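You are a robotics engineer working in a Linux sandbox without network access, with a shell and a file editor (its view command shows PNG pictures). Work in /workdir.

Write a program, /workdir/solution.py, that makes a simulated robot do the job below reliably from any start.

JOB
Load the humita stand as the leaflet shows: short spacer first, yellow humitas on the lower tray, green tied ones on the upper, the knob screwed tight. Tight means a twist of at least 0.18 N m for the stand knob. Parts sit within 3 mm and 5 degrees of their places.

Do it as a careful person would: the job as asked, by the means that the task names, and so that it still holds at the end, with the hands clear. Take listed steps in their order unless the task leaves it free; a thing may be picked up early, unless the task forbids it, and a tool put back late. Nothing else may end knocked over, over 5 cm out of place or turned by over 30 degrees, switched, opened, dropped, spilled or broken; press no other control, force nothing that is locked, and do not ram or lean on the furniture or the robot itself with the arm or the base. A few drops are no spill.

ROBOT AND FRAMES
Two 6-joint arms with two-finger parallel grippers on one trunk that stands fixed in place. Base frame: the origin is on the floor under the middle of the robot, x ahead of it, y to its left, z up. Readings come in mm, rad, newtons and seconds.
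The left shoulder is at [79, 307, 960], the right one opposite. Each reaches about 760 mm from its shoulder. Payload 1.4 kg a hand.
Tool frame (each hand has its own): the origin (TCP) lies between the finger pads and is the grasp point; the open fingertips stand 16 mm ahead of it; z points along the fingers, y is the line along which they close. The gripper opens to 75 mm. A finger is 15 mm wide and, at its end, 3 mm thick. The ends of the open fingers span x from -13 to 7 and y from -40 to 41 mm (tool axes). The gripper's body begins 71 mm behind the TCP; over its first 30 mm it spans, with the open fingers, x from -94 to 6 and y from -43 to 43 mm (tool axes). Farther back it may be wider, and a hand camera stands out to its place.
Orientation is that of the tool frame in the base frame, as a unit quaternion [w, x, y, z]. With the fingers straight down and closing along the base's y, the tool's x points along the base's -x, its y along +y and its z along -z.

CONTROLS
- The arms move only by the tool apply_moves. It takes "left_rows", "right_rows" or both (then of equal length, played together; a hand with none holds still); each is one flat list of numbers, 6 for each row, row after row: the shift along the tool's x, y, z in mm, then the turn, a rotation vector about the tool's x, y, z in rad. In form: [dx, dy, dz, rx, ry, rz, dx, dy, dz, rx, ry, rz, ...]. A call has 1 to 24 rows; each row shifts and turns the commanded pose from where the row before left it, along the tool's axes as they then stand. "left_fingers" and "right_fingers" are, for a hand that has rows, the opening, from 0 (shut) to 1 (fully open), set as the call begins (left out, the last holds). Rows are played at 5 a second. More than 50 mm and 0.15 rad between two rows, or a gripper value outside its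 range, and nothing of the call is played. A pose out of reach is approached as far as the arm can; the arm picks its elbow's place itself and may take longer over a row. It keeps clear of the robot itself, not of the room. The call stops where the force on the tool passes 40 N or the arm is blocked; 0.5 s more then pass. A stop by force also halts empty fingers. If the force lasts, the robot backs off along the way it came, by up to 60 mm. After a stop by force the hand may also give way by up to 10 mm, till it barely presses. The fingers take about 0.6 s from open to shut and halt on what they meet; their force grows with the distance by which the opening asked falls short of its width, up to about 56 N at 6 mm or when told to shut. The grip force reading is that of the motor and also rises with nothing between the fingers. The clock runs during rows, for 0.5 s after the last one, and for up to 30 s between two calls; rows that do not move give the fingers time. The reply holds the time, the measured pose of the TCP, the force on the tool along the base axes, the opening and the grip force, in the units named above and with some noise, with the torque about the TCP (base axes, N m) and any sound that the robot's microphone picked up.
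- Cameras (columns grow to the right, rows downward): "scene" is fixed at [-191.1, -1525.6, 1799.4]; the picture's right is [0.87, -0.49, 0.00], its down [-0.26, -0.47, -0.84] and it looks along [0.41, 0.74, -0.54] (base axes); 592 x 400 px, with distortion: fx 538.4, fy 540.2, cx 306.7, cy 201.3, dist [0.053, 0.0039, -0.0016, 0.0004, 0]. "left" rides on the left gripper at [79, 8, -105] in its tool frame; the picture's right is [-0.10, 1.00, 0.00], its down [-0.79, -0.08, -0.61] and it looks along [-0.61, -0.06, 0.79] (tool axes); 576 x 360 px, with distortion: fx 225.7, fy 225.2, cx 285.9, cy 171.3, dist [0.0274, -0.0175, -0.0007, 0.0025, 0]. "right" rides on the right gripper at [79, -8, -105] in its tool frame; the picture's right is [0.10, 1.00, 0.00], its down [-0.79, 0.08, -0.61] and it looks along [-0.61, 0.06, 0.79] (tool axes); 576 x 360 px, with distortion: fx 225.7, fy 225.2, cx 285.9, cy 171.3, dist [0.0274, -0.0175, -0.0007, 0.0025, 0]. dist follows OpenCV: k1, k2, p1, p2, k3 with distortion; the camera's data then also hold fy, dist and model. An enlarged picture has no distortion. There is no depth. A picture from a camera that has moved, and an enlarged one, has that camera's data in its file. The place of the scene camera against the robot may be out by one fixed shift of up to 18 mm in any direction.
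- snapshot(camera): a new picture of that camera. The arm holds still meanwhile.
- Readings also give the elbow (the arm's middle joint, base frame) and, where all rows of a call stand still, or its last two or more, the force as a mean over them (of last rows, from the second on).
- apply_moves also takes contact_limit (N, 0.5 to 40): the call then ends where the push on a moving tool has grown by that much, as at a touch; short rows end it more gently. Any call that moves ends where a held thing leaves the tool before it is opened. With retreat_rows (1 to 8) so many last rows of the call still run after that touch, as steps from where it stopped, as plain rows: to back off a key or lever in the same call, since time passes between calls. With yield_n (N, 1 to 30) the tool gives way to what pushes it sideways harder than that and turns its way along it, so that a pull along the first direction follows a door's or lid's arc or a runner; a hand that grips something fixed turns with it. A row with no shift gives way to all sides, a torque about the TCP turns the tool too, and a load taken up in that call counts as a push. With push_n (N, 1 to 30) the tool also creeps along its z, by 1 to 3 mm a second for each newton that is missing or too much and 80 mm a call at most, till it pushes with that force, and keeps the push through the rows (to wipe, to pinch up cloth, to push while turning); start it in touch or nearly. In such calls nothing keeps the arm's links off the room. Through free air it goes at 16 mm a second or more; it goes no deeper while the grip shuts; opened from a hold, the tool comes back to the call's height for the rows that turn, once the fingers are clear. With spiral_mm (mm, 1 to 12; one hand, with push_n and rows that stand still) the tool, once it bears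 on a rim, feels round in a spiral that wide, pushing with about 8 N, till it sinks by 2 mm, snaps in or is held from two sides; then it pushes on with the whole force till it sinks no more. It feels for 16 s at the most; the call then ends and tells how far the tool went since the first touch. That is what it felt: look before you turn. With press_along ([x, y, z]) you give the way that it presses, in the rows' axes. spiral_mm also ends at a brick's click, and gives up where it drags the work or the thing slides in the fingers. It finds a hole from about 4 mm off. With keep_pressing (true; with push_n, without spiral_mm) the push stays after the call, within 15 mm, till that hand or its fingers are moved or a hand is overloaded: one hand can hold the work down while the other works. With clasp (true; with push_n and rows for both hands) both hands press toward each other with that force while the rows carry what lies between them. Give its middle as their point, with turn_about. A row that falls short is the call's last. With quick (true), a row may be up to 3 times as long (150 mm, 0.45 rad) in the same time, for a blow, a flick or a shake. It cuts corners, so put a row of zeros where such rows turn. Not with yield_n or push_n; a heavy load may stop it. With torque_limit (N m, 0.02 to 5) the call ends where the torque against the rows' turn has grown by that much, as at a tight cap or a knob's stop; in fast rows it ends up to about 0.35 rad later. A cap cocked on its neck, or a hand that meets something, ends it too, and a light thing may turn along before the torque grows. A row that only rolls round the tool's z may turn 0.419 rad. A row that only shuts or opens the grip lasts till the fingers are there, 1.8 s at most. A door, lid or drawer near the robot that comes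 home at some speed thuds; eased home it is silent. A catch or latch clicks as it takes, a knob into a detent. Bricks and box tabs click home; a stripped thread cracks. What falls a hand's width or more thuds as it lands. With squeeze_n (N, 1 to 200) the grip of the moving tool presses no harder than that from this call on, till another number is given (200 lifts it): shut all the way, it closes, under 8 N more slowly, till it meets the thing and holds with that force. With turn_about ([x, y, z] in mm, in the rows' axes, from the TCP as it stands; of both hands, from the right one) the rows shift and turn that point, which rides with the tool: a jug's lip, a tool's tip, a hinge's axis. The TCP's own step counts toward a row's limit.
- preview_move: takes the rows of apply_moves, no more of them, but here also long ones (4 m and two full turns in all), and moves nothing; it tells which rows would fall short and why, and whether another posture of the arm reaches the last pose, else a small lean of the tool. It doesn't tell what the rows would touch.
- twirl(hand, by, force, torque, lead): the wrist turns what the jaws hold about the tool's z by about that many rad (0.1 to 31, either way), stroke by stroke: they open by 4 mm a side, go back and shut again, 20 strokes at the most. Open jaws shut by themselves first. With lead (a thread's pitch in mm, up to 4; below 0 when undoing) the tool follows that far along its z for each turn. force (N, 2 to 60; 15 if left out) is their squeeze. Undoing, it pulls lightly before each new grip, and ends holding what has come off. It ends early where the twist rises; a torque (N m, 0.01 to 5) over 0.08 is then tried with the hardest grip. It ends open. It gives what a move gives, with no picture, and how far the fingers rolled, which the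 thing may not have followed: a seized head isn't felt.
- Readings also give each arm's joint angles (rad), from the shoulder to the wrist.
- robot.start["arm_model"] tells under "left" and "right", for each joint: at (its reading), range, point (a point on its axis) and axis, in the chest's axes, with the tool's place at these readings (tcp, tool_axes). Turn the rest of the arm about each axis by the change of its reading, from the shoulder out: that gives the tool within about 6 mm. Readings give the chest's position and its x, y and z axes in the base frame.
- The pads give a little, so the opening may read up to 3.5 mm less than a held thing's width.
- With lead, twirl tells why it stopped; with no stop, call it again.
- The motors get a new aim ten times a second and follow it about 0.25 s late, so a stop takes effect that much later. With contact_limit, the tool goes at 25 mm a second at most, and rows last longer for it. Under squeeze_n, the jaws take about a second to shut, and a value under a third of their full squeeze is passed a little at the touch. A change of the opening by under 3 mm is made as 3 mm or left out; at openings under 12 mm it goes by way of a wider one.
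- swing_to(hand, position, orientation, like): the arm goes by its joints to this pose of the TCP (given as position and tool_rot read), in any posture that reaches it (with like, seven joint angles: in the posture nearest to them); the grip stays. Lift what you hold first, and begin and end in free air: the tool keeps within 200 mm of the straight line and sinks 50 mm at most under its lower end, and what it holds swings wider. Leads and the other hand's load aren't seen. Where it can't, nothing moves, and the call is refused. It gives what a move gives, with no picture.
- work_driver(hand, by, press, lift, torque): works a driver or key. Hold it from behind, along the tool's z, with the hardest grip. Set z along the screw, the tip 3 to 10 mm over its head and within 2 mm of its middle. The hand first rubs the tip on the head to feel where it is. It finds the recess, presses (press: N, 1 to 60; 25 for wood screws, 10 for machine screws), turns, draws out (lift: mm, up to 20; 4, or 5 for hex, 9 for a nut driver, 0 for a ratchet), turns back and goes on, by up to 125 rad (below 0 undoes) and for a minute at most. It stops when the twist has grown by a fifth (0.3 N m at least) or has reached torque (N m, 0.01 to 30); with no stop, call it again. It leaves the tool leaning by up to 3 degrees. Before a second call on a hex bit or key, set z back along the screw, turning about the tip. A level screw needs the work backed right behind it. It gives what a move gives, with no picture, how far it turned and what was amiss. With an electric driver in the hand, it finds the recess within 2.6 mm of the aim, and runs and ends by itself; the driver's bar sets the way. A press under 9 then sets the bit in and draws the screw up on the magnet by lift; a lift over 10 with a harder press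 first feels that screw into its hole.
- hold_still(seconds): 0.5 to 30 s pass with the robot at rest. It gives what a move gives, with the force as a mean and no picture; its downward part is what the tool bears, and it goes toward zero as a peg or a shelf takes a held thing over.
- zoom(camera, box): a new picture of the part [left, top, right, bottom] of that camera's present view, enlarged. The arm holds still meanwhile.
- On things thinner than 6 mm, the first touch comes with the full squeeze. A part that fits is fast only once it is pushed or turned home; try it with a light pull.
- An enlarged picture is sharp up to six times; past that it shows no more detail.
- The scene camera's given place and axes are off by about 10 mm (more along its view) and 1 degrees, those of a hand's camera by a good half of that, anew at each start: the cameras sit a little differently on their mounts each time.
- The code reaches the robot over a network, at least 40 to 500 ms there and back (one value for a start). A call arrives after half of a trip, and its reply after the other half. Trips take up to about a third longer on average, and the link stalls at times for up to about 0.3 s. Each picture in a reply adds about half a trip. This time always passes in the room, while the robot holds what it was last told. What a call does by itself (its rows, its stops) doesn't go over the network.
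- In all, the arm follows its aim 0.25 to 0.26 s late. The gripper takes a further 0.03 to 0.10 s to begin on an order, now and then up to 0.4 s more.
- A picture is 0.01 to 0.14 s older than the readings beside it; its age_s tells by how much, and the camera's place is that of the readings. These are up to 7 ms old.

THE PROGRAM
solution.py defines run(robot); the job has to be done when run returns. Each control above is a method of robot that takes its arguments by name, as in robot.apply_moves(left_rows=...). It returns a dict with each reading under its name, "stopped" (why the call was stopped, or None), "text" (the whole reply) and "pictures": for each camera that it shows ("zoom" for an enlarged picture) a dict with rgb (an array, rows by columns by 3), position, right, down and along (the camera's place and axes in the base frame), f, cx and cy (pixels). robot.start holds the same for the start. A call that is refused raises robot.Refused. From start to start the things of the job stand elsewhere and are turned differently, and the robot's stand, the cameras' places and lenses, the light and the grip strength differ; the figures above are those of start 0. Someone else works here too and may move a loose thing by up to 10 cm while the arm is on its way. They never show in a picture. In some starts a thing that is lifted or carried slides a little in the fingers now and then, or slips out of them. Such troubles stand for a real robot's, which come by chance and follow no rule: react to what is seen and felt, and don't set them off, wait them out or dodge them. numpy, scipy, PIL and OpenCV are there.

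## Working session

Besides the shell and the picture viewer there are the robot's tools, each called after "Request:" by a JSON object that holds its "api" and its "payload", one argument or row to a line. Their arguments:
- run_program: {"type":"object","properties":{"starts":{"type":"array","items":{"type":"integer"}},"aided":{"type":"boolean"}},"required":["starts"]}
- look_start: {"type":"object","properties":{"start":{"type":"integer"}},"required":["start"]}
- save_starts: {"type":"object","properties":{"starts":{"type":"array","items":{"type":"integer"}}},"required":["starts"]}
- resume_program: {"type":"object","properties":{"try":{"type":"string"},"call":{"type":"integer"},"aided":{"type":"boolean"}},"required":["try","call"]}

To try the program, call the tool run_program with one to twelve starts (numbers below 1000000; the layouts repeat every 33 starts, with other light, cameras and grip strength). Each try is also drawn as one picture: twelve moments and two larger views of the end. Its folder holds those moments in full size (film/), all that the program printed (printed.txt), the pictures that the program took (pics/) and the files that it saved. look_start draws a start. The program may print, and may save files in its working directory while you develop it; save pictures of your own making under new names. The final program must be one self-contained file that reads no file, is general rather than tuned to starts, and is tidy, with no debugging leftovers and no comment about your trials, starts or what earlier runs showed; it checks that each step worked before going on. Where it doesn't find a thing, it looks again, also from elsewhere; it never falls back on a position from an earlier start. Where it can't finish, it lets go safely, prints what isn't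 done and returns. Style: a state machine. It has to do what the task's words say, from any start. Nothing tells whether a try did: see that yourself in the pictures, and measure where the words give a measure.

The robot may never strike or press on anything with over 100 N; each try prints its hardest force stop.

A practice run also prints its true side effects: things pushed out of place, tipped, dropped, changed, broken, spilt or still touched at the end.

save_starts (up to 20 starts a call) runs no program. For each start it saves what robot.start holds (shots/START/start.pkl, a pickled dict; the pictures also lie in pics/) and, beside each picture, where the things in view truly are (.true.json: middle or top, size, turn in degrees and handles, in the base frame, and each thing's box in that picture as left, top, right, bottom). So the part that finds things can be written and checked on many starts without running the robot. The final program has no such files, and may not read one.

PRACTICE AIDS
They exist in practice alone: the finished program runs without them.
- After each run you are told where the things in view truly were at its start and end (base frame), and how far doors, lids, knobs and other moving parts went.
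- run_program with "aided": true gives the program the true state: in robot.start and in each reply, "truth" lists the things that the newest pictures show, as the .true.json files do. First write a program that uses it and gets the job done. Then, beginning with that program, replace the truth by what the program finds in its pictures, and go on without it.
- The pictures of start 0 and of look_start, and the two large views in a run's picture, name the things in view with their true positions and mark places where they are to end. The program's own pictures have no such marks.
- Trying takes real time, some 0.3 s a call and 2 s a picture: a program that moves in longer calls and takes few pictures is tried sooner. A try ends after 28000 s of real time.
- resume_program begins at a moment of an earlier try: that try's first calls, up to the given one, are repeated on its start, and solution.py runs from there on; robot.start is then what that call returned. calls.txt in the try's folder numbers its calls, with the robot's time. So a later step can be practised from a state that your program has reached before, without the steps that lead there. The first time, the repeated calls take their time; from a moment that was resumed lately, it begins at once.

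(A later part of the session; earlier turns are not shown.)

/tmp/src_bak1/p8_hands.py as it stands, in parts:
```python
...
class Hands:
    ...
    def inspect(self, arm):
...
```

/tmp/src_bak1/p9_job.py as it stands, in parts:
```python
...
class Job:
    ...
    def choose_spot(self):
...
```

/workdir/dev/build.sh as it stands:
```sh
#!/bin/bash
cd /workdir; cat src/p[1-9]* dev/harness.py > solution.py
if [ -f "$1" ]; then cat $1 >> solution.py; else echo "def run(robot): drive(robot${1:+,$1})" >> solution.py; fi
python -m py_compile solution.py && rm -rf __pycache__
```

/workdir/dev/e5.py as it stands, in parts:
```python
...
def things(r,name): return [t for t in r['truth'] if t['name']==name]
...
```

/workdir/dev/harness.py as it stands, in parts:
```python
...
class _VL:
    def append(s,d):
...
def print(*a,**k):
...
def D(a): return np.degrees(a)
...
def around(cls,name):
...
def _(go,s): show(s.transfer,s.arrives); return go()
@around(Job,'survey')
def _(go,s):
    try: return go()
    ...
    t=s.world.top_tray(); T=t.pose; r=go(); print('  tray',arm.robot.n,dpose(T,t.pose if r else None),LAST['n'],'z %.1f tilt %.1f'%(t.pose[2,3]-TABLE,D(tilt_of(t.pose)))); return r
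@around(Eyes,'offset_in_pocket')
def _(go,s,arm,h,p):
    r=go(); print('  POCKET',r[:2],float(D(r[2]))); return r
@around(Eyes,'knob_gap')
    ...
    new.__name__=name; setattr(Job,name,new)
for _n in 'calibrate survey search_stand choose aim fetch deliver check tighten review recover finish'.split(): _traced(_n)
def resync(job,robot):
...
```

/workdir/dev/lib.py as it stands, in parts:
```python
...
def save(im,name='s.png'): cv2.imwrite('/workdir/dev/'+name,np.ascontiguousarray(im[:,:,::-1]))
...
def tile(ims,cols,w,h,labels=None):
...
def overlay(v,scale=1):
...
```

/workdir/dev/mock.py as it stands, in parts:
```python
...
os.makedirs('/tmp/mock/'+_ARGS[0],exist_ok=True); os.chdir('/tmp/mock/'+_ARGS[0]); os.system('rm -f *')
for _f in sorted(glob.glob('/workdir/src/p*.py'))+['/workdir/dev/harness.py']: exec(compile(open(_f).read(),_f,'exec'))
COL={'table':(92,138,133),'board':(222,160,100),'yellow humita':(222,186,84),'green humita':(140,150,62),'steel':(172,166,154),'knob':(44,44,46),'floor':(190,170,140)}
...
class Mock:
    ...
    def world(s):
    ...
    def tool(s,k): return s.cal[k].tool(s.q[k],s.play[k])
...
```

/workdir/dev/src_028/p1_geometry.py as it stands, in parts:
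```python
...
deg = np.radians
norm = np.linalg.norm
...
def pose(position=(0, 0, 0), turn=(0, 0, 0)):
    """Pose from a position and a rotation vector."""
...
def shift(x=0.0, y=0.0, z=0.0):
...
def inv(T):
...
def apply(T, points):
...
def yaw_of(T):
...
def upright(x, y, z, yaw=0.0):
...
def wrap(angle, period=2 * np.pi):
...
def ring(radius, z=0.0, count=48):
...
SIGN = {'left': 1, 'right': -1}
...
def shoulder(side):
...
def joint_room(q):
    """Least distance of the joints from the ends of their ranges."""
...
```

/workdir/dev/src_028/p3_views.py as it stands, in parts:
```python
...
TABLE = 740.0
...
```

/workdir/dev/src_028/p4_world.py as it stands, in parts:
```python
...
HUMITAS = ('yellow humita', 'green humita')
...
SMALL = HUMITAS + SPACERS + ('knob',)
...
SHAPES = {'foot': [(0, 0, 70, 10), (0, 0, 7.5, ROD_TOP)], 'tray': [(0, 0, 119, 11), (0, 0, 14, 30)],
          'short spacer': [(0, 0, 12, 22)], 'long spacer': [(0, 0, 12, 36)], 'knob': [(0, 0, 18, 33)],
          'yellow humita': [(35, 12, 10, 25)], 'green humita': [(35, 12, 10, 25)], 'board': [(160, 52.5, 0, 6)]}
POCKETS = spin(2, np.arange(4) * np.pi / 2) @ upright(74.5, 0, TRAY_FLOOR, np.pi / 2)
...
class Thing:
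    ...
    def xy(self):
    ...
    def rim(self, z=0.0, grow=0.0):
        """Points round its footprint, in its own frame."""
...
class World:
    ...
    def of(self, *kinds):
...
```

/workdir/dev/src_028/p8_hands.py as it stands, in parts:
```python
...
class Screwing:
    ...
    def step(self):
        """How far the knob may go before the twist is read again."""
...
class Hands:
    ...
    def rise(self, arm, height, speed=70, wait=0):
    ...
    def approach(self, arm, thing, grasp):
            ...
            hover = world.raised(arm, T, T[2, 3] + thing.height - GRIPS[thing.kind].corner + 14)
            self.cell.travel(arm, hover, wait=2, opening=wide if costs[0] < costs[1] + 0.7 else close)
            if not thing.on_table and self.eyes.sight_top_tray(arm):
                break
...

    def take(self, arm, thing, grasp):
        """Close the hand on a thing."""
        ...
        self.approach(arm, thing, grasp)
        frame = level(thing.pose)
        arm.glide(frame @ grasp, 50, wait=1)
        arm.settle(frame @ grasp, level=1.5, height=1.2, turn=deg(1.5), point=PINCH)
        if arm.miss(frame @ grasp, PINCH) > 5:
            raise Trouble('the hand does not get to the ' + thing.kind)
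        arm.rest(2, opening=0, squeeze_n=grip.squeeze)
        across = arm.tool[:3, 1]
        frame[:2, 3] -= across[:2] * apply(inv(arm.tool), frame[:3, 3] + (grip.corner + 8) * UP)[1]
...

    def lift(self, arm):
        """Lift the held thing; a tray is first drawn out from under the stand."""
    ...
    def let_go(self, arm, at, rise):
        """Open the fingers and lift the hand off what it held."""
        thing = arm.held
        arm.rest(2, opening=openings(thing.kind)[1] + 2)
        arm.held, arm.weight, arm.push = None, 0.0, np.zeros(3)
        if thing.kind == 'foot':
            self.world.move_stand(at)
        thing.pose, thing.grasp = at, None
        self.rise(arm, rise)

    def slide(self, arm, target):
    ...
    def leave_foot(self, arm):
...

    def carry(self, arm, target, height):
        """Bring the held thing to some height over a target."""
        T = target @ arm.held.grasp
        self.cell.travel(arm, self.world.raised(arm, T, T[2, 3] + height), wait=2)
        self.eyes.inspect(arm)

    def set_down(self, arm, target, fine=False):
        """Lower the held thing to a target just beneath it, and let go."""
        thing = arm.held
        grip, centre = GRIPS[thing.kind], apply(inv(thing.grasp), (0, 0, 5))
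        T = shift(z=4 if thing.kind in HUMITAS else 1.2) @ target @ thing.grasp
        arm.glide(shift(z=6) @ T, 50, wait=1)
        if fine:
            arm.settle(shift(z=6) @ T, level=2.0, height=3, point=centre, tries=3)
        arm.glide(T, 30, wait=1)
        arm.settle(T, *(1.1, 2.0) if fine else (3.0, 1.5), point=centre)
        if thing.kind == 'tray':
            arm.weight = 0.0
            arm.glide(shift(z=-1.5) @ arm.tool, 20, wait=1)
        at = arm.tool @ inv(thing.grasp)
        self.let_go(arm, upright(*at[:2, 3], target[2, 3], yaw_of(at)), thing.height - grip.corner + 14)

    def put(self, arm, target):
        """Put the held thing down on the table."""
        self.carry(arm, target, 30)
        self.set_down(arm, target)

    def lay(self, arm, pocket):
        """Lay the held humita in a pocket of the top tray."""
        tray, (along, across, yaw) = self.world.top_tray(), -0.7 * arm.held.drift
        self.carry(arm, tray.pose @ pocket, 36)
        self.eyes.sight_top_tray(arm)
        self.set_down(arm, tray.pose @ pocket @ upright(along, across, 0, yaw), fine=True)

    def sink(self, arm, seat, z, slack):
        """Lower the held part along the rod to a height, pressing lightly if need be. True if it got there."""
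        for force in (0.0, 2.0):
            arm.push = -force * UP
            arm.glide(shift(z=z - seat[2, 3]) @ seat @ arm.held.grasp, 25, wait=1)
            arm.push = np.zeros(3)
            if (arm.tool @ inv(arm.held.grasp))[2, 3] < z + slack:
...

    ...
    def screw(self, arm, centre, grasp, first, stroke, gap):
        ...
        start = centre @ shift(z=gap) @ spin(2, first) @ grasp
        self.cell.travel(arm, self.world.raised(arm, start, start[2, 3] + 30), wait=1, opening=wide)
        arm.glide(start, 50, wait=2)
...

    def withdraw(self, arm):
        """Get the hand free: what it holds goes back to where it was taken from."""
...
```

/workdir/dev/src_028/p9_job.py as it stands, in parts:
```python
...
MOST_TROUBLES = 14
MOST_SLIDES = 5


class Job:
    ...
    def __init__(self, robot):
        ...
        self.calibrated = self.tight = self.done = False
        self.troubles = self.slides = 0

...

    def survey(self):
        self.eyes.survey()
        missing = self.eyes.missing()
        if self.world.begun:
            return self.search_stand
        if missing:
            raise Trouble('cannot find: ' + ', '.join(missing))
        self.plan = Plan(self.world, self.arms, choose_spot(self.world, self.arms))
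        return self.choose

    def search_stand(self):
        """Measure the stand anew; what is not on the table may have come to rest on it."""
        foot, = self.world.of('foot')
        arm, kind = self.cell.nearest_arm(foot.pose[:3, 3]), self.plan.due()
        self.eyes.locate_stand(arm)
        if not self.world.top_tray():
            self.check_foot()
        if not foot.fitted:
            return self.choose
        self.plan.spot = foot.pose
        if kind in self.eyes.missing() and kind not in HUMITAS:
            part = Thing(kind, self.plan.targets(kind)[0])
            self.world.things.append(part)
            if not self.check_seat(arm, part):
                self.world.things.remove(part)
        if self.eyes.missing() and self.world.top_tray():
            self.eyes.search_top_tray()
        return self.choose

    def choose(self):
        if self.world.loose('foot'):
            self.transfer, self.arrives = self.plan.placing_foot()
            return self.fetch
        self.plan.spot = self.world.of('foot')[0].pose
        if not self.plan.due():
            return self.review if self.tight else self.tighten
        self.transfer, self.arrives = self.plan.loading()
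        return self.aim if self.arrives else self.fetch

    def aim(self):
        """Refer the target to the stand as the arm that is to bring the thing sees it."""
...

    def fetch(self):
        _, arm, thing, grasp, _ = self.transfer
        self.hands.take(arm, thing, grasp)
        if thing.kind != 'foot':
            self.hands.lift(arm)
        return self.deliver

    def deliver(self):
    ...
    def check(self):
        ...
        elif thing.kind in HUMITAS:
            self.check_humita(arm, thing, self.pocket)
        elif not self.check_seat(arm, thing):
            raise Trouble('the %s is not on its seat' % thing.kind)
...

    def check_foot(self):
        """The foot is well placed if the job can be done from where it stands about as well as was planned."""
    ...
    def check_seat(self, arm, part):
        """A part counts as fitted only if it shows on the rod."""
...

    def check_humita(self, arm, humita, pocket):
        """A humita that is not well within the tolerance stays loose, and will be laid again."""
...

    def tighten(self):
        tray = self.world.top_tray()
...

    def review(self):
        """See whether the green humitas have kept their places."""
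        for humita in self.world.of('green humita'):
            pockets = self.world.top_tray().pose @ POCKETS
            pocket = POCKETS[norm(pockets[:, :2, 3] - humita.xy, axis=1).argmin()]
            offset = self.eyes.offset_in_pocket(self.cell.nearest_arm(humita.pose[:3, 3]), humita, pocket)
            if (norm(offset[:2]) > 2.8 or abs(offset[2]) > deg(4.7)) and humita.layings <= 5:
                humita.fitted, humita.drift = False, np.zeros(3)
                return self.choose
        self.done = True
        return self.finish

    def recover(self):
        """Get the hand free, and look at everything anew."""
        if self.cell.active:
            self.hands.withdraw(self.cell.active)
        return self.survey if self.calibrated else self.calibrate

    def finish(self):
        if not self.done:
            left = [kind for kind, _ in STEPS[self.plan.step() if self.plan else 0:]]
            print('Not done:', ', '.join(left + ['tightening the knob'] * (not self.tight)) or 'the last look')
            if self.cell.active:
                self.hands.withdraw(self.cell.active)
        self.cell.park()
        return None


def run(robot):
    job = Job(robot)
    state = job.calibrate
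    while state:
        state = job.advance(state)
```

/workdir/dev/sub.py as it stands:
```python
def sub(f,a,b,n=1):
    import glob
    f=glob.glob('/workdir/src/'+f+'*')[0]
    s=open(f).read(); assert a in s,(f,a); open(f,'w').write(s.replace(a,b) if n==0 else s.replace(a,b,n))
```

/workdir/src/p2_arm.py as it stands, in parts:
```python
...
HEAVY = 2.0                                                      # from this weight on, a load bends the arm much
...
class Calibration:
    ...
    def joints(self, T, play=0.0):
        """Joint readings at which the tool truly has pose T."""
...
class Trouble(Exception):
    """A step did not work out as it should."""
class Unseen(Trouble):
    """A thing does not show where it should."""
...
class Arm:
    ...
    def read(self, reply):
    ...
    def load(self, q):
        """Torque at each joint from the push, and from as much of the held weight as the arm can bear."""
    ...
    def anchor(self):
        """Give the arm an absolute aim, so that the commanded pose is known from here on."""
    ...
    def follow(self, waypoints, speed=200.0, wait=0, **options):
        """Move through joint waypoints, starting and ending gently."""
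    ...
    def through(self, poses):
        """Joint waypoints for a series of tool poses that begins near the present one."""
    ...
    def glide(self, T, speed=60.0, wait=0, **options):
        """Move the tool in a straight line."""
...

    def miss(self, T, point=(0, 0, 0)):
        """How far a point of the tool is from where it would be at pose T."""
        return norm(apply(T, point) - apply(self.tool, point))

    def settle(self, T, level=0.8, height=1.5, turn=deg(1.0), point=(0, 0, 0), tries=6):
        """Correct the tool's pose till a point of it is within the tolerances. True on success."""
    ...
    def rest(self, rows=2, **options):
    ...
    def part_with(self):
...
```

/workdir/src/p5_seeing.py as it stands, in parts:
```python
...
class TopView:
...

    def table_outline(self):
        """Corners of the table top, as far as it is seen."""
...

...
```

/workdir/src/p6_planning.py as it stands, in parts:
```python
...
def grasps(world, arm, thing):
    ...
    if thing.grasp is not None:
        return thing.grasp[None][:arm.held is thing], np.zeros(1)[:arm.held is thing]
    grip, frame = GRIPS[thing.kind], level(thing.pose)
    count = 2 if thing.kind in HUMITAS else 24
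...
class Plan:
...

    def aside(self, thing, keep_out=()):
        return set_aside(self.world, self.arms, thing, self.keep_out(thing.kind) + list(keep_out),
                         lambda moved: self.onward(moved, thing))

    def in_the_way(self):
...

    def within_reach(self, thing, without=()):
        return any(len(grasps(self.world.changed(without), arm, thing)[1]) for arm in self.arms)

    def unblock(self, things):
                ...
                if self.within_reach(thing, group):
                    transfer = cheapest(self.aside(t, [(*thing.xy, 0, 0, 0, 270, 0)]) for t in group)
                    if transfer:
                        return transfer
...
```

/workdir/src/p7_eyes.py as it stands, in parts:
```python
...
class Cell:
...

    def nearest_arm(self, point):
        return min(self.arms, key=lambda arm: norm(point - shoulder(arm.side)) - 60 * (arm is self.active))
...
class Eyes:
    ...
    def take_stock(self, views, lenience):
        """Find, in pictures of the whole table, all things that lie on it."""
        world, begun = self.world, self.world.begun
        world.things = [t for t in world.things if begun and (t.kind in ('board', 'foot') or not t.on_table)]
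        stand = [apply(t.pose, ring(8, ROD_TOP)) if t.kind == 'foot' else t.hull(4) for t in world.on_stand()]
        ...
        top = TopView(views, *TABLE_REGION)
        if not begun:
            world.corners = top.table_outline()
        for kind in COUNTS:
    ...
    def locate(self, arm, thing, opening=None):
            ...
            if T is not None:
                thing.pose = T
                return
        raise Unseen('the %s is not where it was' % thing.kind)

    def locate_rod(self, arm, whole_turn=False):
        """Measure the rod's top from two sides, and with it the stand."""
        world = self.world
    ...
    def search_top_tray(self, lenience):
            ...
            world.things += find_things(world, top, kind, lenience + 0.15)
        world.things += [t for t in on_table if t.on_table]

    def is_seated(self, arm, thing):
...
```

```bash
cd /workdir; cat > /tmp/e3.py <<'EOF'
exec(open('/workdir/dev/sub.py').read())
sub('p6','''                    transfer = cheapest(self.aside(t, [(*thing.xy, 0, 0, 0, 270, 0)]) for t in group)
''','''                    transfer = cheapest(self.aside(t, [(*thing.xy, 0, 0, 0, 200, 0)],
                                                   lambda moved: self.within_reach(thing, group, [moved]))
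                                        for t in group)
''')
sub('p6','''    def aside(self, thing, keep_out=()):
        return set_aside(self.world, self.arms, thing, self.keep_out(thing.kind) + list(keep_out),
                         lambda moved: self.onward(moved, thing))
''','''    def aside(self, thing, keep_out=(), helps=lambda moved: True):
        return set_aside(self.world, self.arms, thing, self.keep_out(thing.kind) + list(keep_out),
                         lambda moved: self.onward(moved, thing) if helps(moved) else NEVER)
''')
sub('p6','''    def within_reach(self, thing, without=()):
        return any(len(grasps(self.world.changed(without), arm, thing)[1]) for arm in self.arms)
''','''    def within_reach(self, thing, without=(), plus=()):
        return any(len(grasps(self.world.changed(without, plus), arm, thing)[1]) for arm in self.arms)
''')
# ---- cell
sub('p7','''    def nearest_arm(self, point):''','''    def hover(self, arm, T, opening=None):
        """Travel to where fine work begins, and renew the arm's aim there, since it strays with time."""
        self.travel(arm, T, 2, opening)
        if arm.weight < HEAVY:
            arm.anchor()

    def nearest_arm(self, point):''')
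# ---- hands
sub('p8','''            self.cell.travel(arm, hover, wait=2, opening=wide if costs[0] < costs[1] + 0.7 else close)
''','''            self.cell.hover(arm, hover, wide if costs[0] < costs[1] + 0.7 else close)
''')
sub('p8','''        frame = level(thing.pose)
        arm.glide(frame @ grasp, 50, wait=1)
        arm.settle(frame @ grasp, level=1.5, height=1.2, turn=deg(1.5), point=PINCH)
        if arm.miss(frame @ grasp, PINCH) > 5:
            raise Trouble('the hand does not get to the ' + thing.kind)
        arm.rest(2, opening=0, squeeze_n=grip.squeeze)
        across''','''        frame, opening = level(thing.pose), arm.opening
        for T in shift(z=[0, 3, 6]) @ frame @ grasp:
            arm.glide(T, 50, wait=1)
            arm.settle(T, level=1.5, height=1.2, turn=deg(1.5), point=PINCH)
            if arm.miss(T, PINCH) > 5:
                raise Trouble('the hand does not get to the ' + thing.kind)
            arm.rest(2, opening=0, squeeze_n=grip.squeeze)
            if arm.width < grip.width + 5:
                break
            arm.rest(2, opening=max(opening, min(75, arm.width + 6)))
        else:
            raise Trouble('the fingers do not close on the ' + thing.kind)
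        across''')
sub('p8','''        thing = arm.held
        arm.rest(2, opening=openings(thing.kind)[1] + 2)
        arm.held, arm.weight, arm.push = None, 0.0, np.zeros(3)
        if thing.kind == 'foot':
            self.world.move_stand(at)
        thing.pose, thing.grasp = at, None
        self.rise(arm, rise)
''','''        arm.rest(2, opening=openings(arm.held.kind)[1] + 2)
        thing = arm.part_with()
        if thing.kind == 'foot':
            self.world.move_stand(at)
        thing.pose = at
        self.rise(arm, rise)
''')
a=open('/workdir/src/p8_hands.py').read()
i,j=a.index('    def carry(self'),a.index('    def sink(')
a=a[:i]+'''    def carry(self, arm, target, height):
        """Bring the held thing to some height over a target."""
        T = target @ arm.held.grasp
        self.cell.hover(arm, self.world.raised(arm, T, T[2, 3] + height, 0))
        self.eyes.inspect(arm)

    def set_down(self, arm, target):
        """Lower the held thing to a target on the table beneath it, and let go."""
        thing = arm.held
        T = shift(z=4 if thing.kind in HUMITAS else 1.2) @ target @ thing.grasp
        arm.glide(shift(z=6) @ T, 50, wait=1)
        arm.glide(T, 30, wait=1)
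        arm.settle(T, 3.0, 1.5, point=apply(inv(thing.grasp), (0, 0, 5)))
        if thing.kind == 'tray':
            arm.weight = 0.0
            arm.glide(shift(z=-1.5) @ arm.tool, 20, wait=1)
        self.leave(arm, target[2, 3])

    def leave(self, arm, z):
        """Let the held thing come to rest at a height, and lift the hand clear of it."""
        at, kind = arm.tool @ inv(arm.held.grasp), arm.held.kind
        self.let_go(arm, upright(*at[:2, 3], z, yaw_of(at)), arm.held.height - GRIPS[kind].corner + 14)

    def put(self, arm, target):
        """Put the held thing down on the table."""
        way = (arm.tool @ inv(arm.held.grasp) - target)[:3, 3]
        if norm(way[:2]) > 15 or way[2] > 40:
            self.carry(arm, target, 30)
        self.set_down(arm, target)

    def lay(self, arm, pocket):
        """Lay the held humita in a pocket of the top tray, looking at the tray anew after each step down."""
        tray, humita = self.world.top_tray(), arm.held
        self.carry(arm, tray.pose @ pocket, 36)
        centre = apply(inv(humita.grasp), (0, 0, 5))
        ahead = np.sign(humita.grasp[1, 1]) * (1.1 - 1.7 * lean(humita.grasp))      # it lands so far beyond its place

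        def aim(height):
            return shift(z=height) @ tray.pose @ pocket @ shift(x=-ahead) @ humita.grasp

        self.eyes.sight_top_tray(arm)
        arm.glide(aim(10), 50, wait=1)
        arm.settle(aim(10), level=2.0, height=3, point=centre, tries=3)
        arm.glide(aim(4), 30, wait=1)
        for _ in range(3):
            arm.settle(aim(4), level=0.9, height=2.0, point=centre, tries=4)
            if not self.eyes.sight_top_tray(arm) or arm.miss(aim(4), centre, axes=2) < 1.0:
                break
        floor = (tray.pose @ pocket)[2, 3]
        if (arm.tool @ inv(humita.grasp))[2, 3] > floor + 12:
            raise Trouble('the %s does not go down into its pocket' % humita.kind)
        self.leave(arm, floor)

'''+a[j:]
a=a.replace("self.cell.travel(arm, self.world.raised(arm, start, start[2, 3] + 30), wait=1, opening=wide)","self.cell.hover(arm, self.world.raised(arm, start, start[2, 3] + 30), wide)")
i=a.index('    def withdraw(')
a=a[:i]+'''    def withdraw(self, arm, places):
        """Get the hand free. What it holds goes to the first of the places that it gets to, or else straight down."""
        arm.push = np.zeros(3)
        if not arm.held:
            arm.rest(2, opening=min(75, max(arm.opening, arm.width + 12)))
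            return self.rise(arm, 50)
        if arm.held.kind == 'foot':
            return self.leave_foot(arm)
        for place in places:
            try:
                return self.put(arm, place)
            except Trouble:
                if not arm.held:
                    raise
        at = arm.tool @ inv(arm.held.grasp)
        z = self.world.support(arm.held.kind, at)[0]
        arm.follow(arm.through(shift(z=np.linspace(0, z + 2 - at[2, 3], 12)) @ arm.tool), 40, wait=2)
        return self.leave(arm, z)
'''
open('/workdir/src/p8_hands.py','w').write(a)
sub('p2','''    def miss(self, T, point=(0, 0, 0)):
        """How far a point of the tool is from where it would be at pose T."""
        return norm(apply(T, point) - apply(self.tool, point))
''','''    def miss(self, T, point=(0, 0, 0), axes=3):
        """How far a point of the tool is from where it would be at pose T; with two axes, height apart."""
        return norm((apply(T, point) - apply(self.tool, point))[:axes])

    def reaches(self, poses):
        return joint_room(self.cal.joints(poses)).min() > -0.16
''')
# ---- job
a=open('/workdir/src/p9_job.py').read()
i,j=a.index('    def survey(self)'),a.index('    def aim(self)')
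a=a[:i]+'''    def survey(self):
        """Look over the whole table, and once more from other places if something is not found."""
        views = self.eyes.overviews(OVERVIEW)
        try:
            self.take_stock(views)
        except Unseen:
            self.take_stock(views + self.eyes.overviews(SECOND_OVERVIEW))
        if not self.world.begun:
            self.plan = Plan(self.world, self.arms, choose_spot(self.world, self.arms))
        return self.choose

    def take_stock(self, views):
        """Find all things, on the stand first; the more searches have been in vain, the less has to show of them."""
        lenience = 0.1 * np.clip(self.searches - 1, 0, 5)
        self.searches += 1
        if self.world.begun:
            self.search_stand(views, lenience)
        self.eyes.take_stock(views, lenience)
        due = self.plan.due() if self.world.begun else None
        if due in self.eyes.missing() and due not in HUMITAS:
            self.search_rod(due)
        if self.eyes.missing():
            raise Unseen('cannot find: ' + ', '.join(self.eyes.missing()))
        self.searches = 0

    def search_stand(self, views, lenience):
        """Measure the stand anew, and find what lies loose on it."""
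        foot, = self.world.of('foot')
        self.eyes.follow_stand(views)
        self.eyes.locate_stand(self.cell.nearest_arm(foot.pose[:3, 3]))
        self.world.things = [t for t in self.world.things if t.on_table or t.fitted]
        if self.world.top_tray():
            self.eyes.search_top_tray(lenience)
        elif not self.world.on_stand()[1:]:
            self.check_foot()

    def search_rod(self, kind):
        """A part that is due and nowhere else may have dropped down the rod."""
        foot, = self.world.of('foot')
        part = Thing(kind, Plan(self.world, self.arms, foot.pose).targets(kind)[0])
        self.world.things.append(part)
        try:
            self.check_seat(self.cell.nearest_arm(foot.pose[:3, 3]), part)
        finally:
            if not part.fitted:
                self.world.things.remove(part)

    def choose(self):
        self.transfers += 1
        if self.transfers > MOST_TRANSFERS:
            return self.finish
        if self.world.loose('foot'):
            self.transfer, self.arrives = self.plan.placing_foot()
            return self.fetch
        self.plan.spot = self.world.of('foot')[0].pose
        if not self.plan.due():
            return self.review if self.tight else self.tighten
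        self.transfer, self.arrives = self.plan.loading()
        return self.aim if self.arrives else self.fetch

'''+a[j:]
open('/workdir/src/p9_job.py','w').write(a)
sub('p9','''        _, arm, thing, grasp, _ = self.transfer
        self.hands.take(arm, thing, grasp)
        if thing.kind != 'foot':
            self.hands.lift(arm)
        return self.deliver
''','''        """Take the thing. If it sits in the hand so that the arm can't get it to its target, it is set aside."""
        _, arm, thing, grasp, target = self.transfer
        self.hands.take(arm, thing, grasp)
        if thing.kind != 'foot':
            self.hands.lift(arm)
        if thing.kind in HUMITAS and not arm.reaches(shift(z=[4, 10]) @ target @ thing.grasp):
            self.transfer, self.arrives = self.plan.aside(thing) or self.transfer, False
        return self.deliver
''')
sub('p9','''            self.check_humita(arm, thing, self.pocket)
''','''            self.check_humita(arm, thing)
''')
a=open('/workdir/src/p9_job.py').read()
i,j=a.index('    def check_humita('),a.index('    def tighten(')
a=a[:i]+'''    def check_humita(self, arm, humita):
        """A humita that is not well within the tolerance stays loose, and will be laid again."""
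        share = self.eyes.misplacement(arm, humita)
        humita.layings += 1
        humita.fitted = share < min(0.78 + 0.04 * humita.layings, 0.97) or humita.layings > 5 and share < 2

'''+a[j:]
i,j=a.index('        for humita in self.world.of(\'green humita\'):'),a.index('def run(robot)')
a=a[:i]+'''        for humita in self.world.of('green humita'):
            share = self.eyes.misplacement(self.cell.nearest_arm(humita.pose[:3, 3]), humita)
            if share > 0.97 and humita.layings <= 5:
                humita.fitted = False
                return self.choose
        self.done = True
        return self.finish

    def resting_places(self, thing):
        """Where a held thing can be put down after a trouble: where it came from, or at a free place."""
        if thing.on_table:
            yield level(thing.pose)
        transfer = self.plan.aside(thing)
        if transfer:
            yield transfer.target

    def free_hand(self):
        arm = self.cell.active
        if arm:
            self.hands.withdraw(arm, self.resting_places(arm.held))

    def recover(self):
        """Get the hand free, and look at everything anew."""
        self.free_hand()
        return self.survey if self.calibrated else self.calibrate

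    def finish(self):
        if not self.done:
            left = [kind for kind, _ in STEPS[self.plan.step() if self.plan else 0:]]
            print('Not done:', ', '.join(left + ['tightening the knob'] * (not self.tight)) or 'the last look')
            self.free_hand()
        self.cell.park()
        return None


'''+a[j:]
a=a.replace("MOST_SLIDES = 5\n","MOST_SLIDES = 5\nMOST_TRANSFERS = 60\n").replace("self.troubles = self.slides = 0","self.troubles = self.slides = self.transfers = self.searches = 0")
open('/workdir/src/p9_job.py','w').write(a)
h=open('/workdir/dev/harness.py').read()
h=h.replace("""@around(Eyes,'offset_in_pocket')
def _(go,s,arm,h,p):
    r=go(); print('  POCKET',r[:2],float(D(r[2]))); return r""","""@around(Eyes,'misplacement')
def _(go,s,arm,h):
    r=go(); X=min(inv(s.world.top_tray().pose@POCKETS)@h.pose,key=lambda X:norm(X[:2,3])); print('  POCKET',X[:2,3],float(D(wrap(yaw_of(X),np.pi))),'share',float(r)); return r
@around(Arm,'anchor')
def _(go,s):
    T,was,t=s.tool,s.anchored,s.clock; go()
    if was and s.miss(T)>1: print('  anchor moved',s.robot.n,(s.tool-T)[:3,3],'dt',s.clock-t)""")
h=h.replace("'calibrate survey search_stand choose","'calibrate survey choose")
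h=h.replace("@around(Job,'survey')\ndef _(go,s):","@around(Job,'take_stock')\ndef _(go,s,views):")
open('/workdir/dev/harness.py','w').write(h)
EOF
python /tmp/e3.py; sed -n 1,200p src/p9_job.py | grep -n "def "; dev/build.sh
```

```text
13:    def __init__(self, robot):
24:    def advance(self, state):
32:    def calibrate(self):
40:    def survey(self):
51:    def take_stock(self, views):
65:    def search_stand(self, views, lenience):
76:    def search_rod(self, kind):
87:    def choose(self):
100:    def aim(self):
110:    def fetch(self):
120:    def deliver(self):
134:    def check(self):
149:    def check_foot(self):
158:    def check_seat(self, arm, part):
168:    def check_humita(self, arm, humita):
174:    def tighten(self):
187:    def review(self):
197:    def resting_places(self, thing):
```

```bash
cd /workdir; cat > /tmp/e4.py <<'EOF'
exec(open('/workdir/dev/sub.py').read())
sub('p9','''        elif not self.world.on_stand()[1:]:
''','''        else:
''')
sub('p9','''        due = self.plan.due() if self.world.begun else None
        if due in self.eyes.missing() and due not in HUMITAS:
''','''        due = self.plan.due() if self.plan and self.world.of('foot') else None
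        if due in self.eyes.missing() and due not in HUMITAS:
''')
sub('p9','''        self.world.things = [t for t in self.world.things if t.on_table or t.fitted]
''','')
sub('p9','''        self.eyes.follow_stand(views)
''','''        self.world.things = [t for t in self.world.things if t.on_table or t.fitted]
        self.eyes.follow_stand(views)
''')
sub('p9','''            self.transfer, self.arrives = self.plan.aside(thing) or self.transfer, False
        return self.deliver
''','''            self.transfer, self.arrives = self.plan.aside(thing), False
            if not self.transfer:
                raise Trouble('no place to put the %s down' % thing.kind)
        return self.deliver
''')
sub('p7','''        world.things += [t for t in on_table if t.on_table]
''','''        world.things += on_table
''')
sub('p7','''        """Find, in pictures of the whole table, all things that lie on it."""
        world, begun = self.world, self.world.begun
''','''        """Find, in pictures of the whole table, all things that lie on it; one that the stand hides keeps its place."""
        world, begun = self.world, self.world.begun
        earlier = [t for t in world.of(*SMALL, 'tray') if begun and t.on_table]
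''')
sub('p7','''        if not begun:
            world.back = max(''','''        for thing in earlier:
            taken = [t.prisms()[0] for t in world.of(*SMALL, 'tray') if t.on_table]
            if thing.kind in self.missing() and not top.is_free(thing.xy) and side_gaps(thing.xy, taken) > 10:
                world.things.append(thing)
        if not begun:
            world.back = max(''')
sub('p7','''                thing.pose = T
                return
        raise Unseen('the %s is not where it was' % thing.kind)
''','''                thing.pose = T
                return
        if thing.kind != 'foot':
            self.world.things.remove(thing)
        raise Unseen('the %s is not where it was' % thing.kind)
''')
sub('p5','''    def table_outline(self):''','''    def is_free(self, xy):
        """Whether the bare table or a board shows at a place."""
        near = norm(self.points - xy, axis=-1) < 12
        return not near.any() or (self.map('bare', 0) + self.map('wood', 6))[near].mean() > 0.4

    def table_outline(self):''')
sub('p6','''        return thing.grasp[None][:arm.held is thing], np.zeros(1)[:arm.held is thing]
''','''        held = [thing.grasp] if arm.held is thing else []
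        return np.reshape(held, (-1, 4, 4)), np.zeros(len(held))
''')
EOF
python /tmp/e4.py; dev/build.sh; cat > dev/mocks.sh <<'EOF'
#!/bin/bash
# dev/mocks.sh "layouts" slip moves
cd /workdir; echo $1 | tr ' ' '\n' | OMP_NUM_THREADS=1 xargs -P2 -I{} python dev/mock.py {} $2 $3 2>&1 | tail -5
for l in $1; do echo "$l: $(grep -c '^==' /tmp/mock/$l/log.txt) tr $(grep -c '\*\* ' /tmp/mock/$l/log.txt) ev $(grep -E '#### (end|stack|cpu)' /tmp/mock/$l/log.txt | cut -c6- | sed -e "s/'//g" -e 's/short spacer, tray, long spacer, tray, knob/ALL/' | paste -sd' ')"; grep -E 'Trouble|EXC|Not done' /tmp/mock/$l/log.txt | cut -c1-70 | sort | uniq -c | sed 's/  */ /g;s/Trouble: //' | paste -sd';' | cut -c1-400; done
EOF
chmod +x dev/mocks.sh; time dev/mocks.sh "0 5 9 14 15 18" 0.15 0.03
```

```text
0: 21 tr 2 ev end call 742 t=1345 real 73 done True troubles 2 stack [ALL] [y36 0.5, y36 0.4, y36 0.9, y36 0.4, g102 0.5, g102 0.6, g102 0.4, g102 0.8] knob [24] cpu 73 rss 285
 1 the green humita is not in the hand; 1 the green humita is not where it was
5: 25 tr 6 ev end call 922 t=1668 real 102 done True troubles 6 stack [ALL] [y36 0.6, y36 0.3, y36 0.5, y36 1.1, g102 0.4, g102 0.3, g102 0.2, g102 1.2] knob [25] cpu 101 rss 299
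 1 the green humita is not in the hand; 2 the tray is not where it was; 1 the yellow humita is not in the hand; 2 the yellow humita is not where it was
9: 21 tr 4 ev end call 1564 t=2557 real 180 done False troubles 15 stack [short spacer, tray, long spacer, tray] [y36 0.7, y36 0.6, y36 0.6, y36 0.2, g102 0.5, g102 0.1, g102 0.5, g102 0.6] knob [-2096] cpu 178 rss 331
 1 Not done: knob, tightening the knob; 7 cannot find: knob; 2 no way to move the knob; 1 the green humita is not in the hand; 1 the knob is not on its seat; 3 the knob is not where it was; 1 the yellow humita is not where it was
14: 4 tr 12 ev end call 1104 t=1899 real 80 done False troubles 15 stack [short spacer] [] knob [-2131] cpu 80 rss 301
 1 Not done: tray, yellow humita, long spacer, tray, green humita, knob, ; 13 the foot is not where it was; 1 the tray is not in the hand; 1 the tray is not where it was
15: 23 tr 1 ev end call 759 t=1427 real 104 done True troubles 2 stack [ALL] [y36 0.4, y36 0.8, y36 0.8, y36 0.5, g102 0.1, g102 0.5, g102 0.4, g102 0.1] knob [25] cpu 103 rss 284
 1 the foot is not in the hand; 1 the foot is not where it was
18: 17 tr 2 ev end call 651 t=1225 real 64 done True troubles 1 stack [ALL] [y36 0.1, y36 0.2, y36 0.1, y36 0.0, g102 0.9, g102 0.8, g102 0.4, g102 0.6] knob [23] cpu 64 rss 286
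 1 the green humita is not in the hand
real	5m17.715s
user	9m52.841s
sys	0m6.728s
```

```bash
cd /workdir; sed -n 1,200p /tmp/mock/14/log.txt | grep -v "^  \(sink\|unsettled\)" | cut -c1-230 | sed -n 5,48p; echo; grep -n "== knob" -A14 /tmp/mock/9/log.txt | cut -c1-200 | head -40
```

```text
#### call 106 t=180 real 29 cpu 29 choose
== foot left tilt 45 cost 0.1 from [547.1 -37.3 740.5] to [530. -64. 740.] yaw -14
  meas 108 [-3.2  2.4 -0.5] [-0.1  0.1  0. ] 1.00
  meas 111 NONE 0.43
  ** moved foot [-14.2  31.8   0. ]
  meas 113 [-10.9  29.5   0.4] [ 0. -0. -0.] 1.00
  meas 116 NONE 0.33
  gripped 118 9.50 0.00 [-0.2 -0.1 -0.4] [-0.   0.1  0. ]
  meas 125 [-0.1 -0.2  0.3] [-0.1 -0.2 -0. ] 1.00
  edges 129 [ 0.1 -0.3 -0.2] [ -0.    0.  -38.7] 0.47
#### call 129 t=222 real 31 cpu 31 choose
  edges 133 [-0.5 -0.1  0. ] [ 0.  -0.  -0.1] 0.47
== short spacer left tilt 40 cost 0.0 from [579.5 119.8 739.9] to [530.5 -64.8 754. ] yaw -8
  meas 135 [0.  0.3 0.2] [0.  0.1 0. ] 1.00
  meas 138 [-0.3 -0.1  0. ] [-0. -0.  0.] 1.00
  gripped 140 23.50 0.00 [ 0.2 -0.1  0.2] [-0. -0. -0.]
  inhand 142 NONE  [] w 23.50 tilt []
  inhand 145 NONE  [] w 23.50 tilt []
  edges 155 [-0.1  0.1 -0. ] [ 0. -0. -0.] 0.43
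#### call 155 t=270 real 33 cpu 33 choose
  edges 159 [0. 0. 0.] [ 0.  -0.  -0.1] 0.47
== tray left tilt 45 cost 0.0 from [578.5 374.4 739.9] to [530.5 -64.8 776. ] yaw -53
  meas 161 [ 2.3  0.4 -0.1] [-0.2  1.3  0.2] 168
  ** moved tray [ 5.5 61.1  0. ]
  anchor moved 163 [0.3 0.  1. ] dt 0.20
  meas 164 NONE 0
  meas 166 NONE 0
  meas 168 NONE 0
Trouble: the tray is not where it was
#### call 168 t=294 real 34 cpu 34 recover
#### call 170 t=298 real 34 cpu 34 survey
  meas 197 [-0.3 -1.4  0.3] [ 0.6 -0.1 -0. ] 1.00
  edges 201 [ 0.7  2.6 -0.1] [ 0.  -0.   0.2] 0.46
  things bo(358,271) bo(365,-233) fo*(532,-64) sh*(533,-64) tr(584,435) tr(578,-326) ye(404,116) ye(331,403) ye(361,232) ye(489,149) gr(352,-104) gr(308,-410) gr(342,-283) gr(365,-194) kn(384,-13) lo(328,63) missing [] spot [530.5
#### call 201 t=345 real 39 cpu 39 choose
  edges 206 [-0.3 -1.2 -0. ] [-0.  -0.   0.4] 0.44
== tray left tilt 45 cost 0.0 from [583.8 435.4 740. ] to [530.5 -64.9 776. ] yaw -52
  meas 208 [ 2.2  0.5 -0. ] [ -0.4   1.2 -18.8] 190
  meas 211 [-0.  -0.1  0. ] [0. 0. 0.] 135
  gripped 213 26.50 0.00 [-0.3 -0.1  0.1] [-0.1 -0.   0. ]
  inhand 215 [-0.  -0.2 -0.3] [ 0.  0. -0.] 115 [] w 26.50 tilt []
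  ** slip tray [525.  -57.4 740. ]
   [217 apply_moves] {'stopped': 'the held thing left the tool'}
  send stop 217 the held thing left the tool q [-0.64, 0.77, 1.06, 0.51, 0.02, -0.02] c [[-0.65, 0.78, 1.11, 0.39, 0.01, -0.03]]

226:== knob left tilt 50 cost 0.3 from [458.2 -23.8 739.8] to [ 482.9 -174.6  872. ] yaw -3
227-  meas 568 [-0.2  0.3  0.2] [ 0.  0. -0.] 1.00
228-  meas 571 [ 0.1 -0.2 -0.1] [ 0.   0.1 -0. ] 1.00
229-  gripped 573 34.50 0.00 [ 0.2 -0.2  0.6] [-0.  -0.1 -0.1]
230-  inhand 575 NONE  [] w 34.50 tilt []
231-  inhand 578 NONE  [] w 34.50 tilt []
232-  sink 580 True 138 [-0.2 -0.  -0.2] [-0.   0.1 -0. ]
233-  roll 581 56 [ 0.8 -0.6  2.6] Mz 0.10 w 34.50 
234-  tray 586 [-0.  -0.1 -0. ] [ 0. -0.  0.] 55 z 102.0 tilt 0.0
235-  tray 589 [-0.   0.  -0.1] [-0.1  0.1  0. ] 36 z 101.9 tilt 0.1
236-  tray 592 [ 0.  -0.4 -0.3] [-0.1 -0.1  0. ] 41 z 101.7 tilt 0.1
237-  knob gap inf (np.float64(0.07142857142857142), np.float64(1.0)) 
238-Trouble: the knob is not on its seat
239-#### call 593 t=1016 real 105 cpu 104 recover
240-#### call 595 t=1019 real 105 cpu 104 survey
--
371:== knob right tilt 50 cost 1.7 from [ 452.8 -132.2  845.8] to [ 482.9 -174.6  872. ] yaw -3
372-  tray 1189 [ 0.1 -0.2 -0.1] [-0. -0. -0.] 81 z 102.0 tilt 0.0
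373-  meas 1190 NONE 0.46
374-  tray 1192 [ 0.2 -0.1 -0.6] [-0.1 -0.1 -0. ] 47 z 101.4 tilt 0.2
375-  meas 1193 NONE 0.37
376-Trouble: the knob is not where it was
377-#### call 1193 t=1962 real 151 cpu 150 recover
378-#### call 1195 t=1966 real 151 cpu 150 survey
379-  tray 1223 [-0.2  0.2  0.7] [ 0.2  0.1 -0. ] 98 z 102.1 tilt 0.1
380-  tray 1225 [-0. -0. -0.] [-0.  0. -0.] 96 z 102.1 tilt 0.0
381-  tray 1227 [ 0. -0.  0.] [-0. -0.  0.] 96 z 102.1 tilt 0.0
382-  tray 1229 [ 0.  0. -0.] [ 0. -0.  0.] 92 z 102.1 tilt 0.0
383-  tray 1231 [-0. -0. -0.] [-0.  0. -0.] 81 z 102.0 tilt 0.1
384-  tray 1234 [ 0. -0. -0.] [ 0. -0.  0.] 87 z 102.0 tilt 0.0
385-  tray 1237 [-0.   0.1 -0.1] [-0.1  0.   0. ] 67 z 101.9 tilt 0.0
--
416:== knob right tilt 50 cost 1.7 from [ 452.9 -132.2  845.7] to [ 482.9 -174.6  872. ] yaw -3
417-  tray 1378 [ 0.1 -0.1 -0. ] [-0.1 -0.1 -0. ] 81 z 102.0 tilt 0.1
418-  meas 1379 NONE 0.45
419-  tray 1381 [ 0.3 -0.1 -0.7] [-0.2  0.  -0. ] 47 z 101.3 tilt 0.3
420-  meas 1382 NONE 0.38
421-Trouble: the knob is not where it was
422-#### call 1382 t=2264 real 166 cpu 165 recover
423-#### call 1384 t=2268 real 166 cpu 165 survey
```

```bash
cd /workdir; grep -n "\*\* " /tmp/mock/9/log.txt; sed -n 220,226p /tmp/mock/9/log.txt | cut -c1-200; sed -n 240,262p /tmp/mock/9/log.txt | cut -c1-250;  cat > /tmp/v.py <<'EOF'
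exec(open('/workdir/dev/lib.py').read())
V=views('/tmp/mock/9',lambda d:d['n'] in (578,586,587,590,1189,1190))
save(tile([overlay(v) for v in V],3,400,250,[v.n for v in V]))
EOF
python /tmp/v.py
```

```text
11:  ** slip green humita [ 427.5 -247.   743. ]
28:  ** moved knob [46.  20.3  0. ]
34:  ** moved knob [-49.4  25.9   0. ]
96:  ** moved yellow humita [49.  -5.3  0. ]
  release [-0.4 -0.6  4.8] [-0.2 -0.1 -0. ]
  tray 559 [ 0.1  0.  -0. ] [-0.  0.  0.] 101 z 102.0 tilt 0.0
  meas 560 [ 0.3 -0.1  0.3] [-1.5 -0.  -0.1] 1.00
  POCKET [0.1 0.7] -0.11 share 0.23
#### call 560 t=955 real 103 cpu 102 choose
  edges 566 [-0.1  0.1 -0. ] [0. 0. 0.] 0.52
== knob left tilt 50 cost 0.3 from [458.2 -23.8 739.8] to [ 482.9 -174.6  872. ] yaw -3
#### call 595 t=1019 real 105 cpu 104 survey
  tray 622 [0.1 0.3 0.4] [ 0.1  0.  -0.1] 94 z 102.1 tilt 0.0
  tray 624 [ 0.  0. -0.] [0. 0. 0.] 95 z 102.1 tilt 0.0
  tray 626 [-0.  0. -0.] [-0.  0. -0.] 95 z 102.1 tilt 0.0
  tray 628 [-0.1 -0.  -0. ] [ 0. -0.  0.] 92 z 102.0 tilt 0.0
  tray 630 [ 0. -0.  0.] [ 0.  0. -0.] 79 z 102.0 tilt 0.1
  tray 633 [0.1 0.  0. ] [-0. -0.  0.] 87 z 102.1 tilt 0.0
  tray 636 [-0.1  0.1 -0.1] [-0.1  0.  -0. ] 70 z 102.0 tilt 0.0
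  knob gap inf (np.float64(0.25), np.float64(1.0)) 
  things bo(362,100) bo(370,-376) tr*(483,-175) fo*(483,-175) ye*(552,-202) sh*(483,-175) tr*(483,-175) ye*(413,-148) ye*(509,-105) ye*(455,-244) gr*(503,-103) gr*(412,-156) gr*(463,-247) gr*(555,-194) lo*(483,-175) missing ['knob'] spot [ 483.  -174
  tray 671 [ 0.1 -0.1  0.1] [ 0. -0.  0.] 98 z 102.1 tilt 0.0
  tray 673 [-0. -0.  0.] [-0. -0. -0.] 95 z 102.1 tilt 0.0
  tray 675 [ 0. -0.  0.] [ 0.  0. -0.] 96 z 102.1 tilt 0.0
  tray 677 [-0.   0.1 -0.1] [0. 0. 0.] 92 z 102.0 tilt 0.0
  tray 679 [-0. -0.  0.] [ 0.  0. -0.] 80 z 102.0 tilt 0.1
  tray 682 [ 0.1 -0.   0. ] [ 0. -0.  0.] 89 z 102.1 tilt 0.0
  tray 685 [-0.1  0.1 -0.1] [-0.1  0.  -0. ] 71 z 101.9 tilt 0.0
  knob gap inf (np.float64(0.2714285714285714), np.float64(1.0)) 
  things bo(362,100) bo(370,-376) tr*(483,-175) fo*(483,-175) ye*(552,-202) sh*(483,-175) tr*(483,-175) ye*(413,-148) ye*(509,-105) ye*(455,-244) gr*(503,-103) gr*(412,-156) gr*(463,-247) gr*(555,-194) lo*(483,-175) missing ['knob'] spot [ 483.  -174
Trouble: cannot find: knob
#### call 686 t=1161 real 112 cpu 111 recover
#### call 688 t=1164 real 112 cpu 111 survey
  tray 716 [ 0.1 -0.1  0.1] [ 0.1 -0.   0. ] 98 z 102.1 tilt 0.0
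```

View /workdir/dev/s.png

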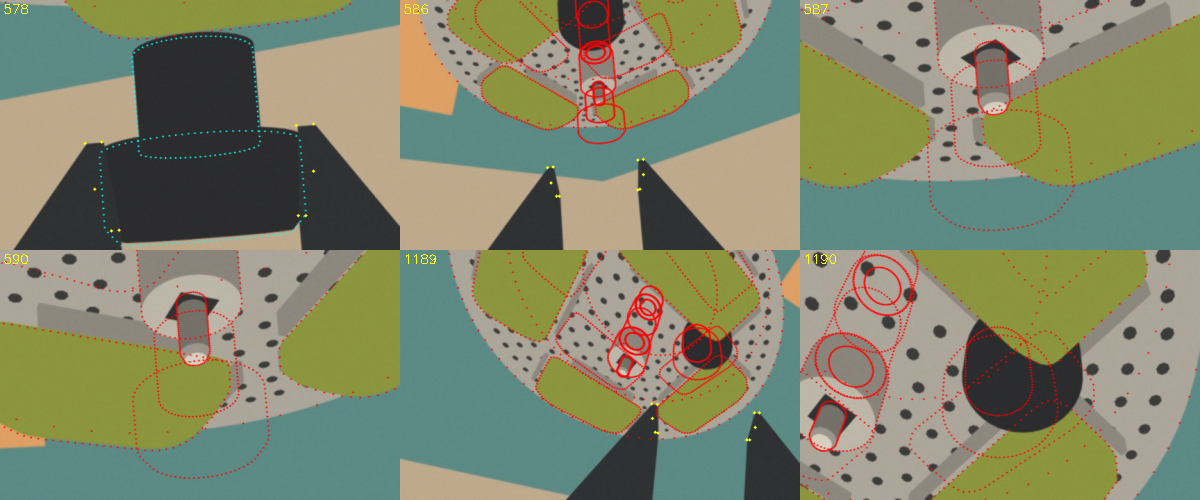

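```bash
cd /workdir; cat dev/mock_extra.py 2>/dev/null | head; cat > dev/mock_extra.py <<'EOF'
_st=Mock.step
def _step(s,k):
    r=_st(s,k); o=s.held[k]
    if o and o.kind=='knob' and o.T[2,3]>TABLE+130 and norm(o.T[:2,3]-s.foot.T[:2,3])<30: print('   K',(s.tool(k)@o.rel)[:3,3]-s.foot.T[:3,3],np.round(s.q[k],2).tolist())
    return r
Mock.step=_step
LIM=[0]
@around(Job,'check_seat')
def _(go,s,arm,p):
    if p.kind=='knob': os._exit(0)
    return go()
EOF
OMP_NUM_THREADS=1 python dev/mock.py 9 0.15 0.03; tail -22 /tmp/mock/9/log.txt; rm dev/mock_extra.py
```

```text
   K [ -0.2   0.3 148.8] [-0.94, 0.99, 0.74, 0.59, -0.42, -0.44]
   K [ -0.5   0.2 146.4] [-0.94, 0.99, 0.76, 0.58, -0.42, -0.44]
   K [ -0.4   0.1 143.5] [-0.94, 0.99, 0.77, 0.57, -0.42, -0.44]
   K [ -0.4   0.2 139.7] [-0.94, 0.99, 0.79, 0.55, -0.42, -0.44]
   K [ -0.2  -0.1 137.8] [-0.94, 0.99, 0.8, 0.54, -0.42, -0.44]
   K [ -0.5   0.2 137. ] [-0.94, 0.99, 0.8, 0.54, -0.42, -0.44]
   K [ -0.5   0.3 136.8] [-0.94, 0.99, 0.8, 0.54, -0.42, -0.44]
  sink 580 True 138 [-0.2 -0.  -0.2] [-0.   0.1 -0. ]
   K [ -1.1  -0.5 137.9] [-0.93, 0.96, 0.84, 0.5, -0.39, -0.4]
   K [ -0.2   0.4 139.4] [-0.92, 0.93, 0.91, 0.45, -0.32, -0.33]
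   K [ -0.2   0.4 138.1] [-0.9, 0.9, 0.96, 0.4, -0.24, -0.26]
   K [ -0.2   0.5 139.6] [-0.88, 0.88, 1.0, 0.36, -0.15, -0.18]
   K [ -0.3   0.3 138.5] [-0.86, 0.87, 1.03, 0.34, -0.05, -0.1]
   K [ -0.2   0.4 138.5] [-0.84, 0.87, 1.03, 0.34, 0.05, -0.01]
   K [  0.5  -0.3 141.4] [-0.82, 0.88, 1.01, 0.35, 0.15, 0.07]
   K [  0.6  -0.2 141.7] [-0.8, 0.89, 0.98, 0.38, 0.24, 0.15]
   K [  0.4   0.1 140.1] [-0.78, 0.92, 0.93, 0.43, 0.32, 0.23]
   K [  0.3  -0.1 141.5] [-0.76, 0.95, 0.87, 0.48, 0.4, 0.3]
   K [  0.7  -0.1 141.5] [-0.76, 0.97, 0.83, 0.52, 0.43, 0.34]
   K [  0.9  -0.2 141.5] [-0.75, 0.98, 0.81, 0.54, 0.45, 0.36]
  roll 581 56 [ 0.8 -0.6  2.6] Mz 0.10 w 34.50 
   K [ -4.1   4.6 130.3] [-0.75, 0.99, 0.81, 0.56, 0.45, 0.36]
```

```bash
cd /workdir; cat > dev/lay.py <<'EOF'
exec(open('/workdir/dev/lib.py').read())
NAMES={'steamer stand foot':'foot','steamer tray':'tray','short spacer':'short spacer','long spacer':'long spacer','stand knob':'knob','cheese humita':'yellow humita','sweet humita':'green humita','cheese humita board':'board','sweet humita board':'board'}
def layout(n):
    seen={}
    for f in glob.glob('/workdir/shots/%d/pics/*.true.json'%n):
        for t in json.load(open(f))['things']:
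            if t['name'] in NAMES: seen[t['name'],tuple(t['centre'])]=t
    w=World([Thing(NAMES[t['name']],upright(*t['centre'][:2],TABLE,deg(t['yaw']))) for t in seen.values()])
    for t in w.things:
        if t.kind!='foot': t.pose[2,3]=w.support(t.kind,t.pose)[0]
    B=np.mean([t.xy for t in w.of('board')],0); w.corners=np.array([(B[0]-100,B[1]-720),(B[0]+700,B[1]-720),(B[0]+700,B[1]+720),(B[0]-100,B[1]+720)])
    w.back=max([t.xy[0] + SHAPES[t.kind][0][2] for t in w.things] + [520])
    return w
def plot(w,extra=()):
    im=np.full((380,760,3),255,'u1'); P=lambda p:np.c_[380-p[:,1]/2,440-p[:,0]/2].astype('i4')
    for t in w.things:
        cv2.polylines(im,[cv2.convexHull(P(apply(t.pose,t.rim())))],True,{'y':(200,170,0),'g':(0,150,0),'k':(0,0,0),'l':(255,0,0),'s':(255,0,255)}.get(t.kind[0],(120,120,120)),1)
    for s in SIGN:
        cv2.polylines(im,[P(ring(720,0,200)+shoulder(s))],True,(160,160,255),1)
    for e in extra: cv2.polylines(im,[P(np.array(e))],False,(0,0,255),1)
    return im
if __name__=='__main__':
    for n in range(33):
        w=layout(n); print(n,' '.join('%s(%.0f,%.0f)r%.0f'%(t.kind[:2],*t.xy,min(norm(t.xy-shoulder(s)[:2]) for s in SIGN)) for t in w.things if min(norm(t.xy-shoulder(s)[:2]) for s in SIGN)>655),end=' | ')
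    save(tile([plot(layout(n)) for n in (4,13)],2,640,320))
EOF
python dev/lay.py
```

```text
0 fo(722,-109)r689 tr(697,-520)r674 | 1  | 2  | 3  | 4 sh(689,75)r668 kn(766,86)r738 | 5 fo(718,-111)r685 | 6 sh(695,-117)r661 | 7 fo(713,62)r695 | 8 fo(714,-121)r678 gr(721,-269)r662 | 9  | 10  | 11  | 12  | 13 fo(727,-225)r671 sh(693,-96)r665 tr(734,109)r701 lo(789,-114)r752 tr(720,-498)r689 | 14  | 15 fo(720,-47)r707 tr(716,381)r661 | 16  | 17  | 18 fo(661,26)r661 | 19 fo(740,-196)r688 | 20  | 21  | 22  | 23  | 24 fo(723,-137)r683 tr(731,227)r675 lo(700,26)r696 tr(719,-380)r664 | 25 fo(654,-23)r655 | 26 fo(686,-98)r658 | 27  | 28  | 29 fo(673,64)r657 | 30 fo(699,-61)r682 | 31 lo(689,24)r687 | 32  | 
```

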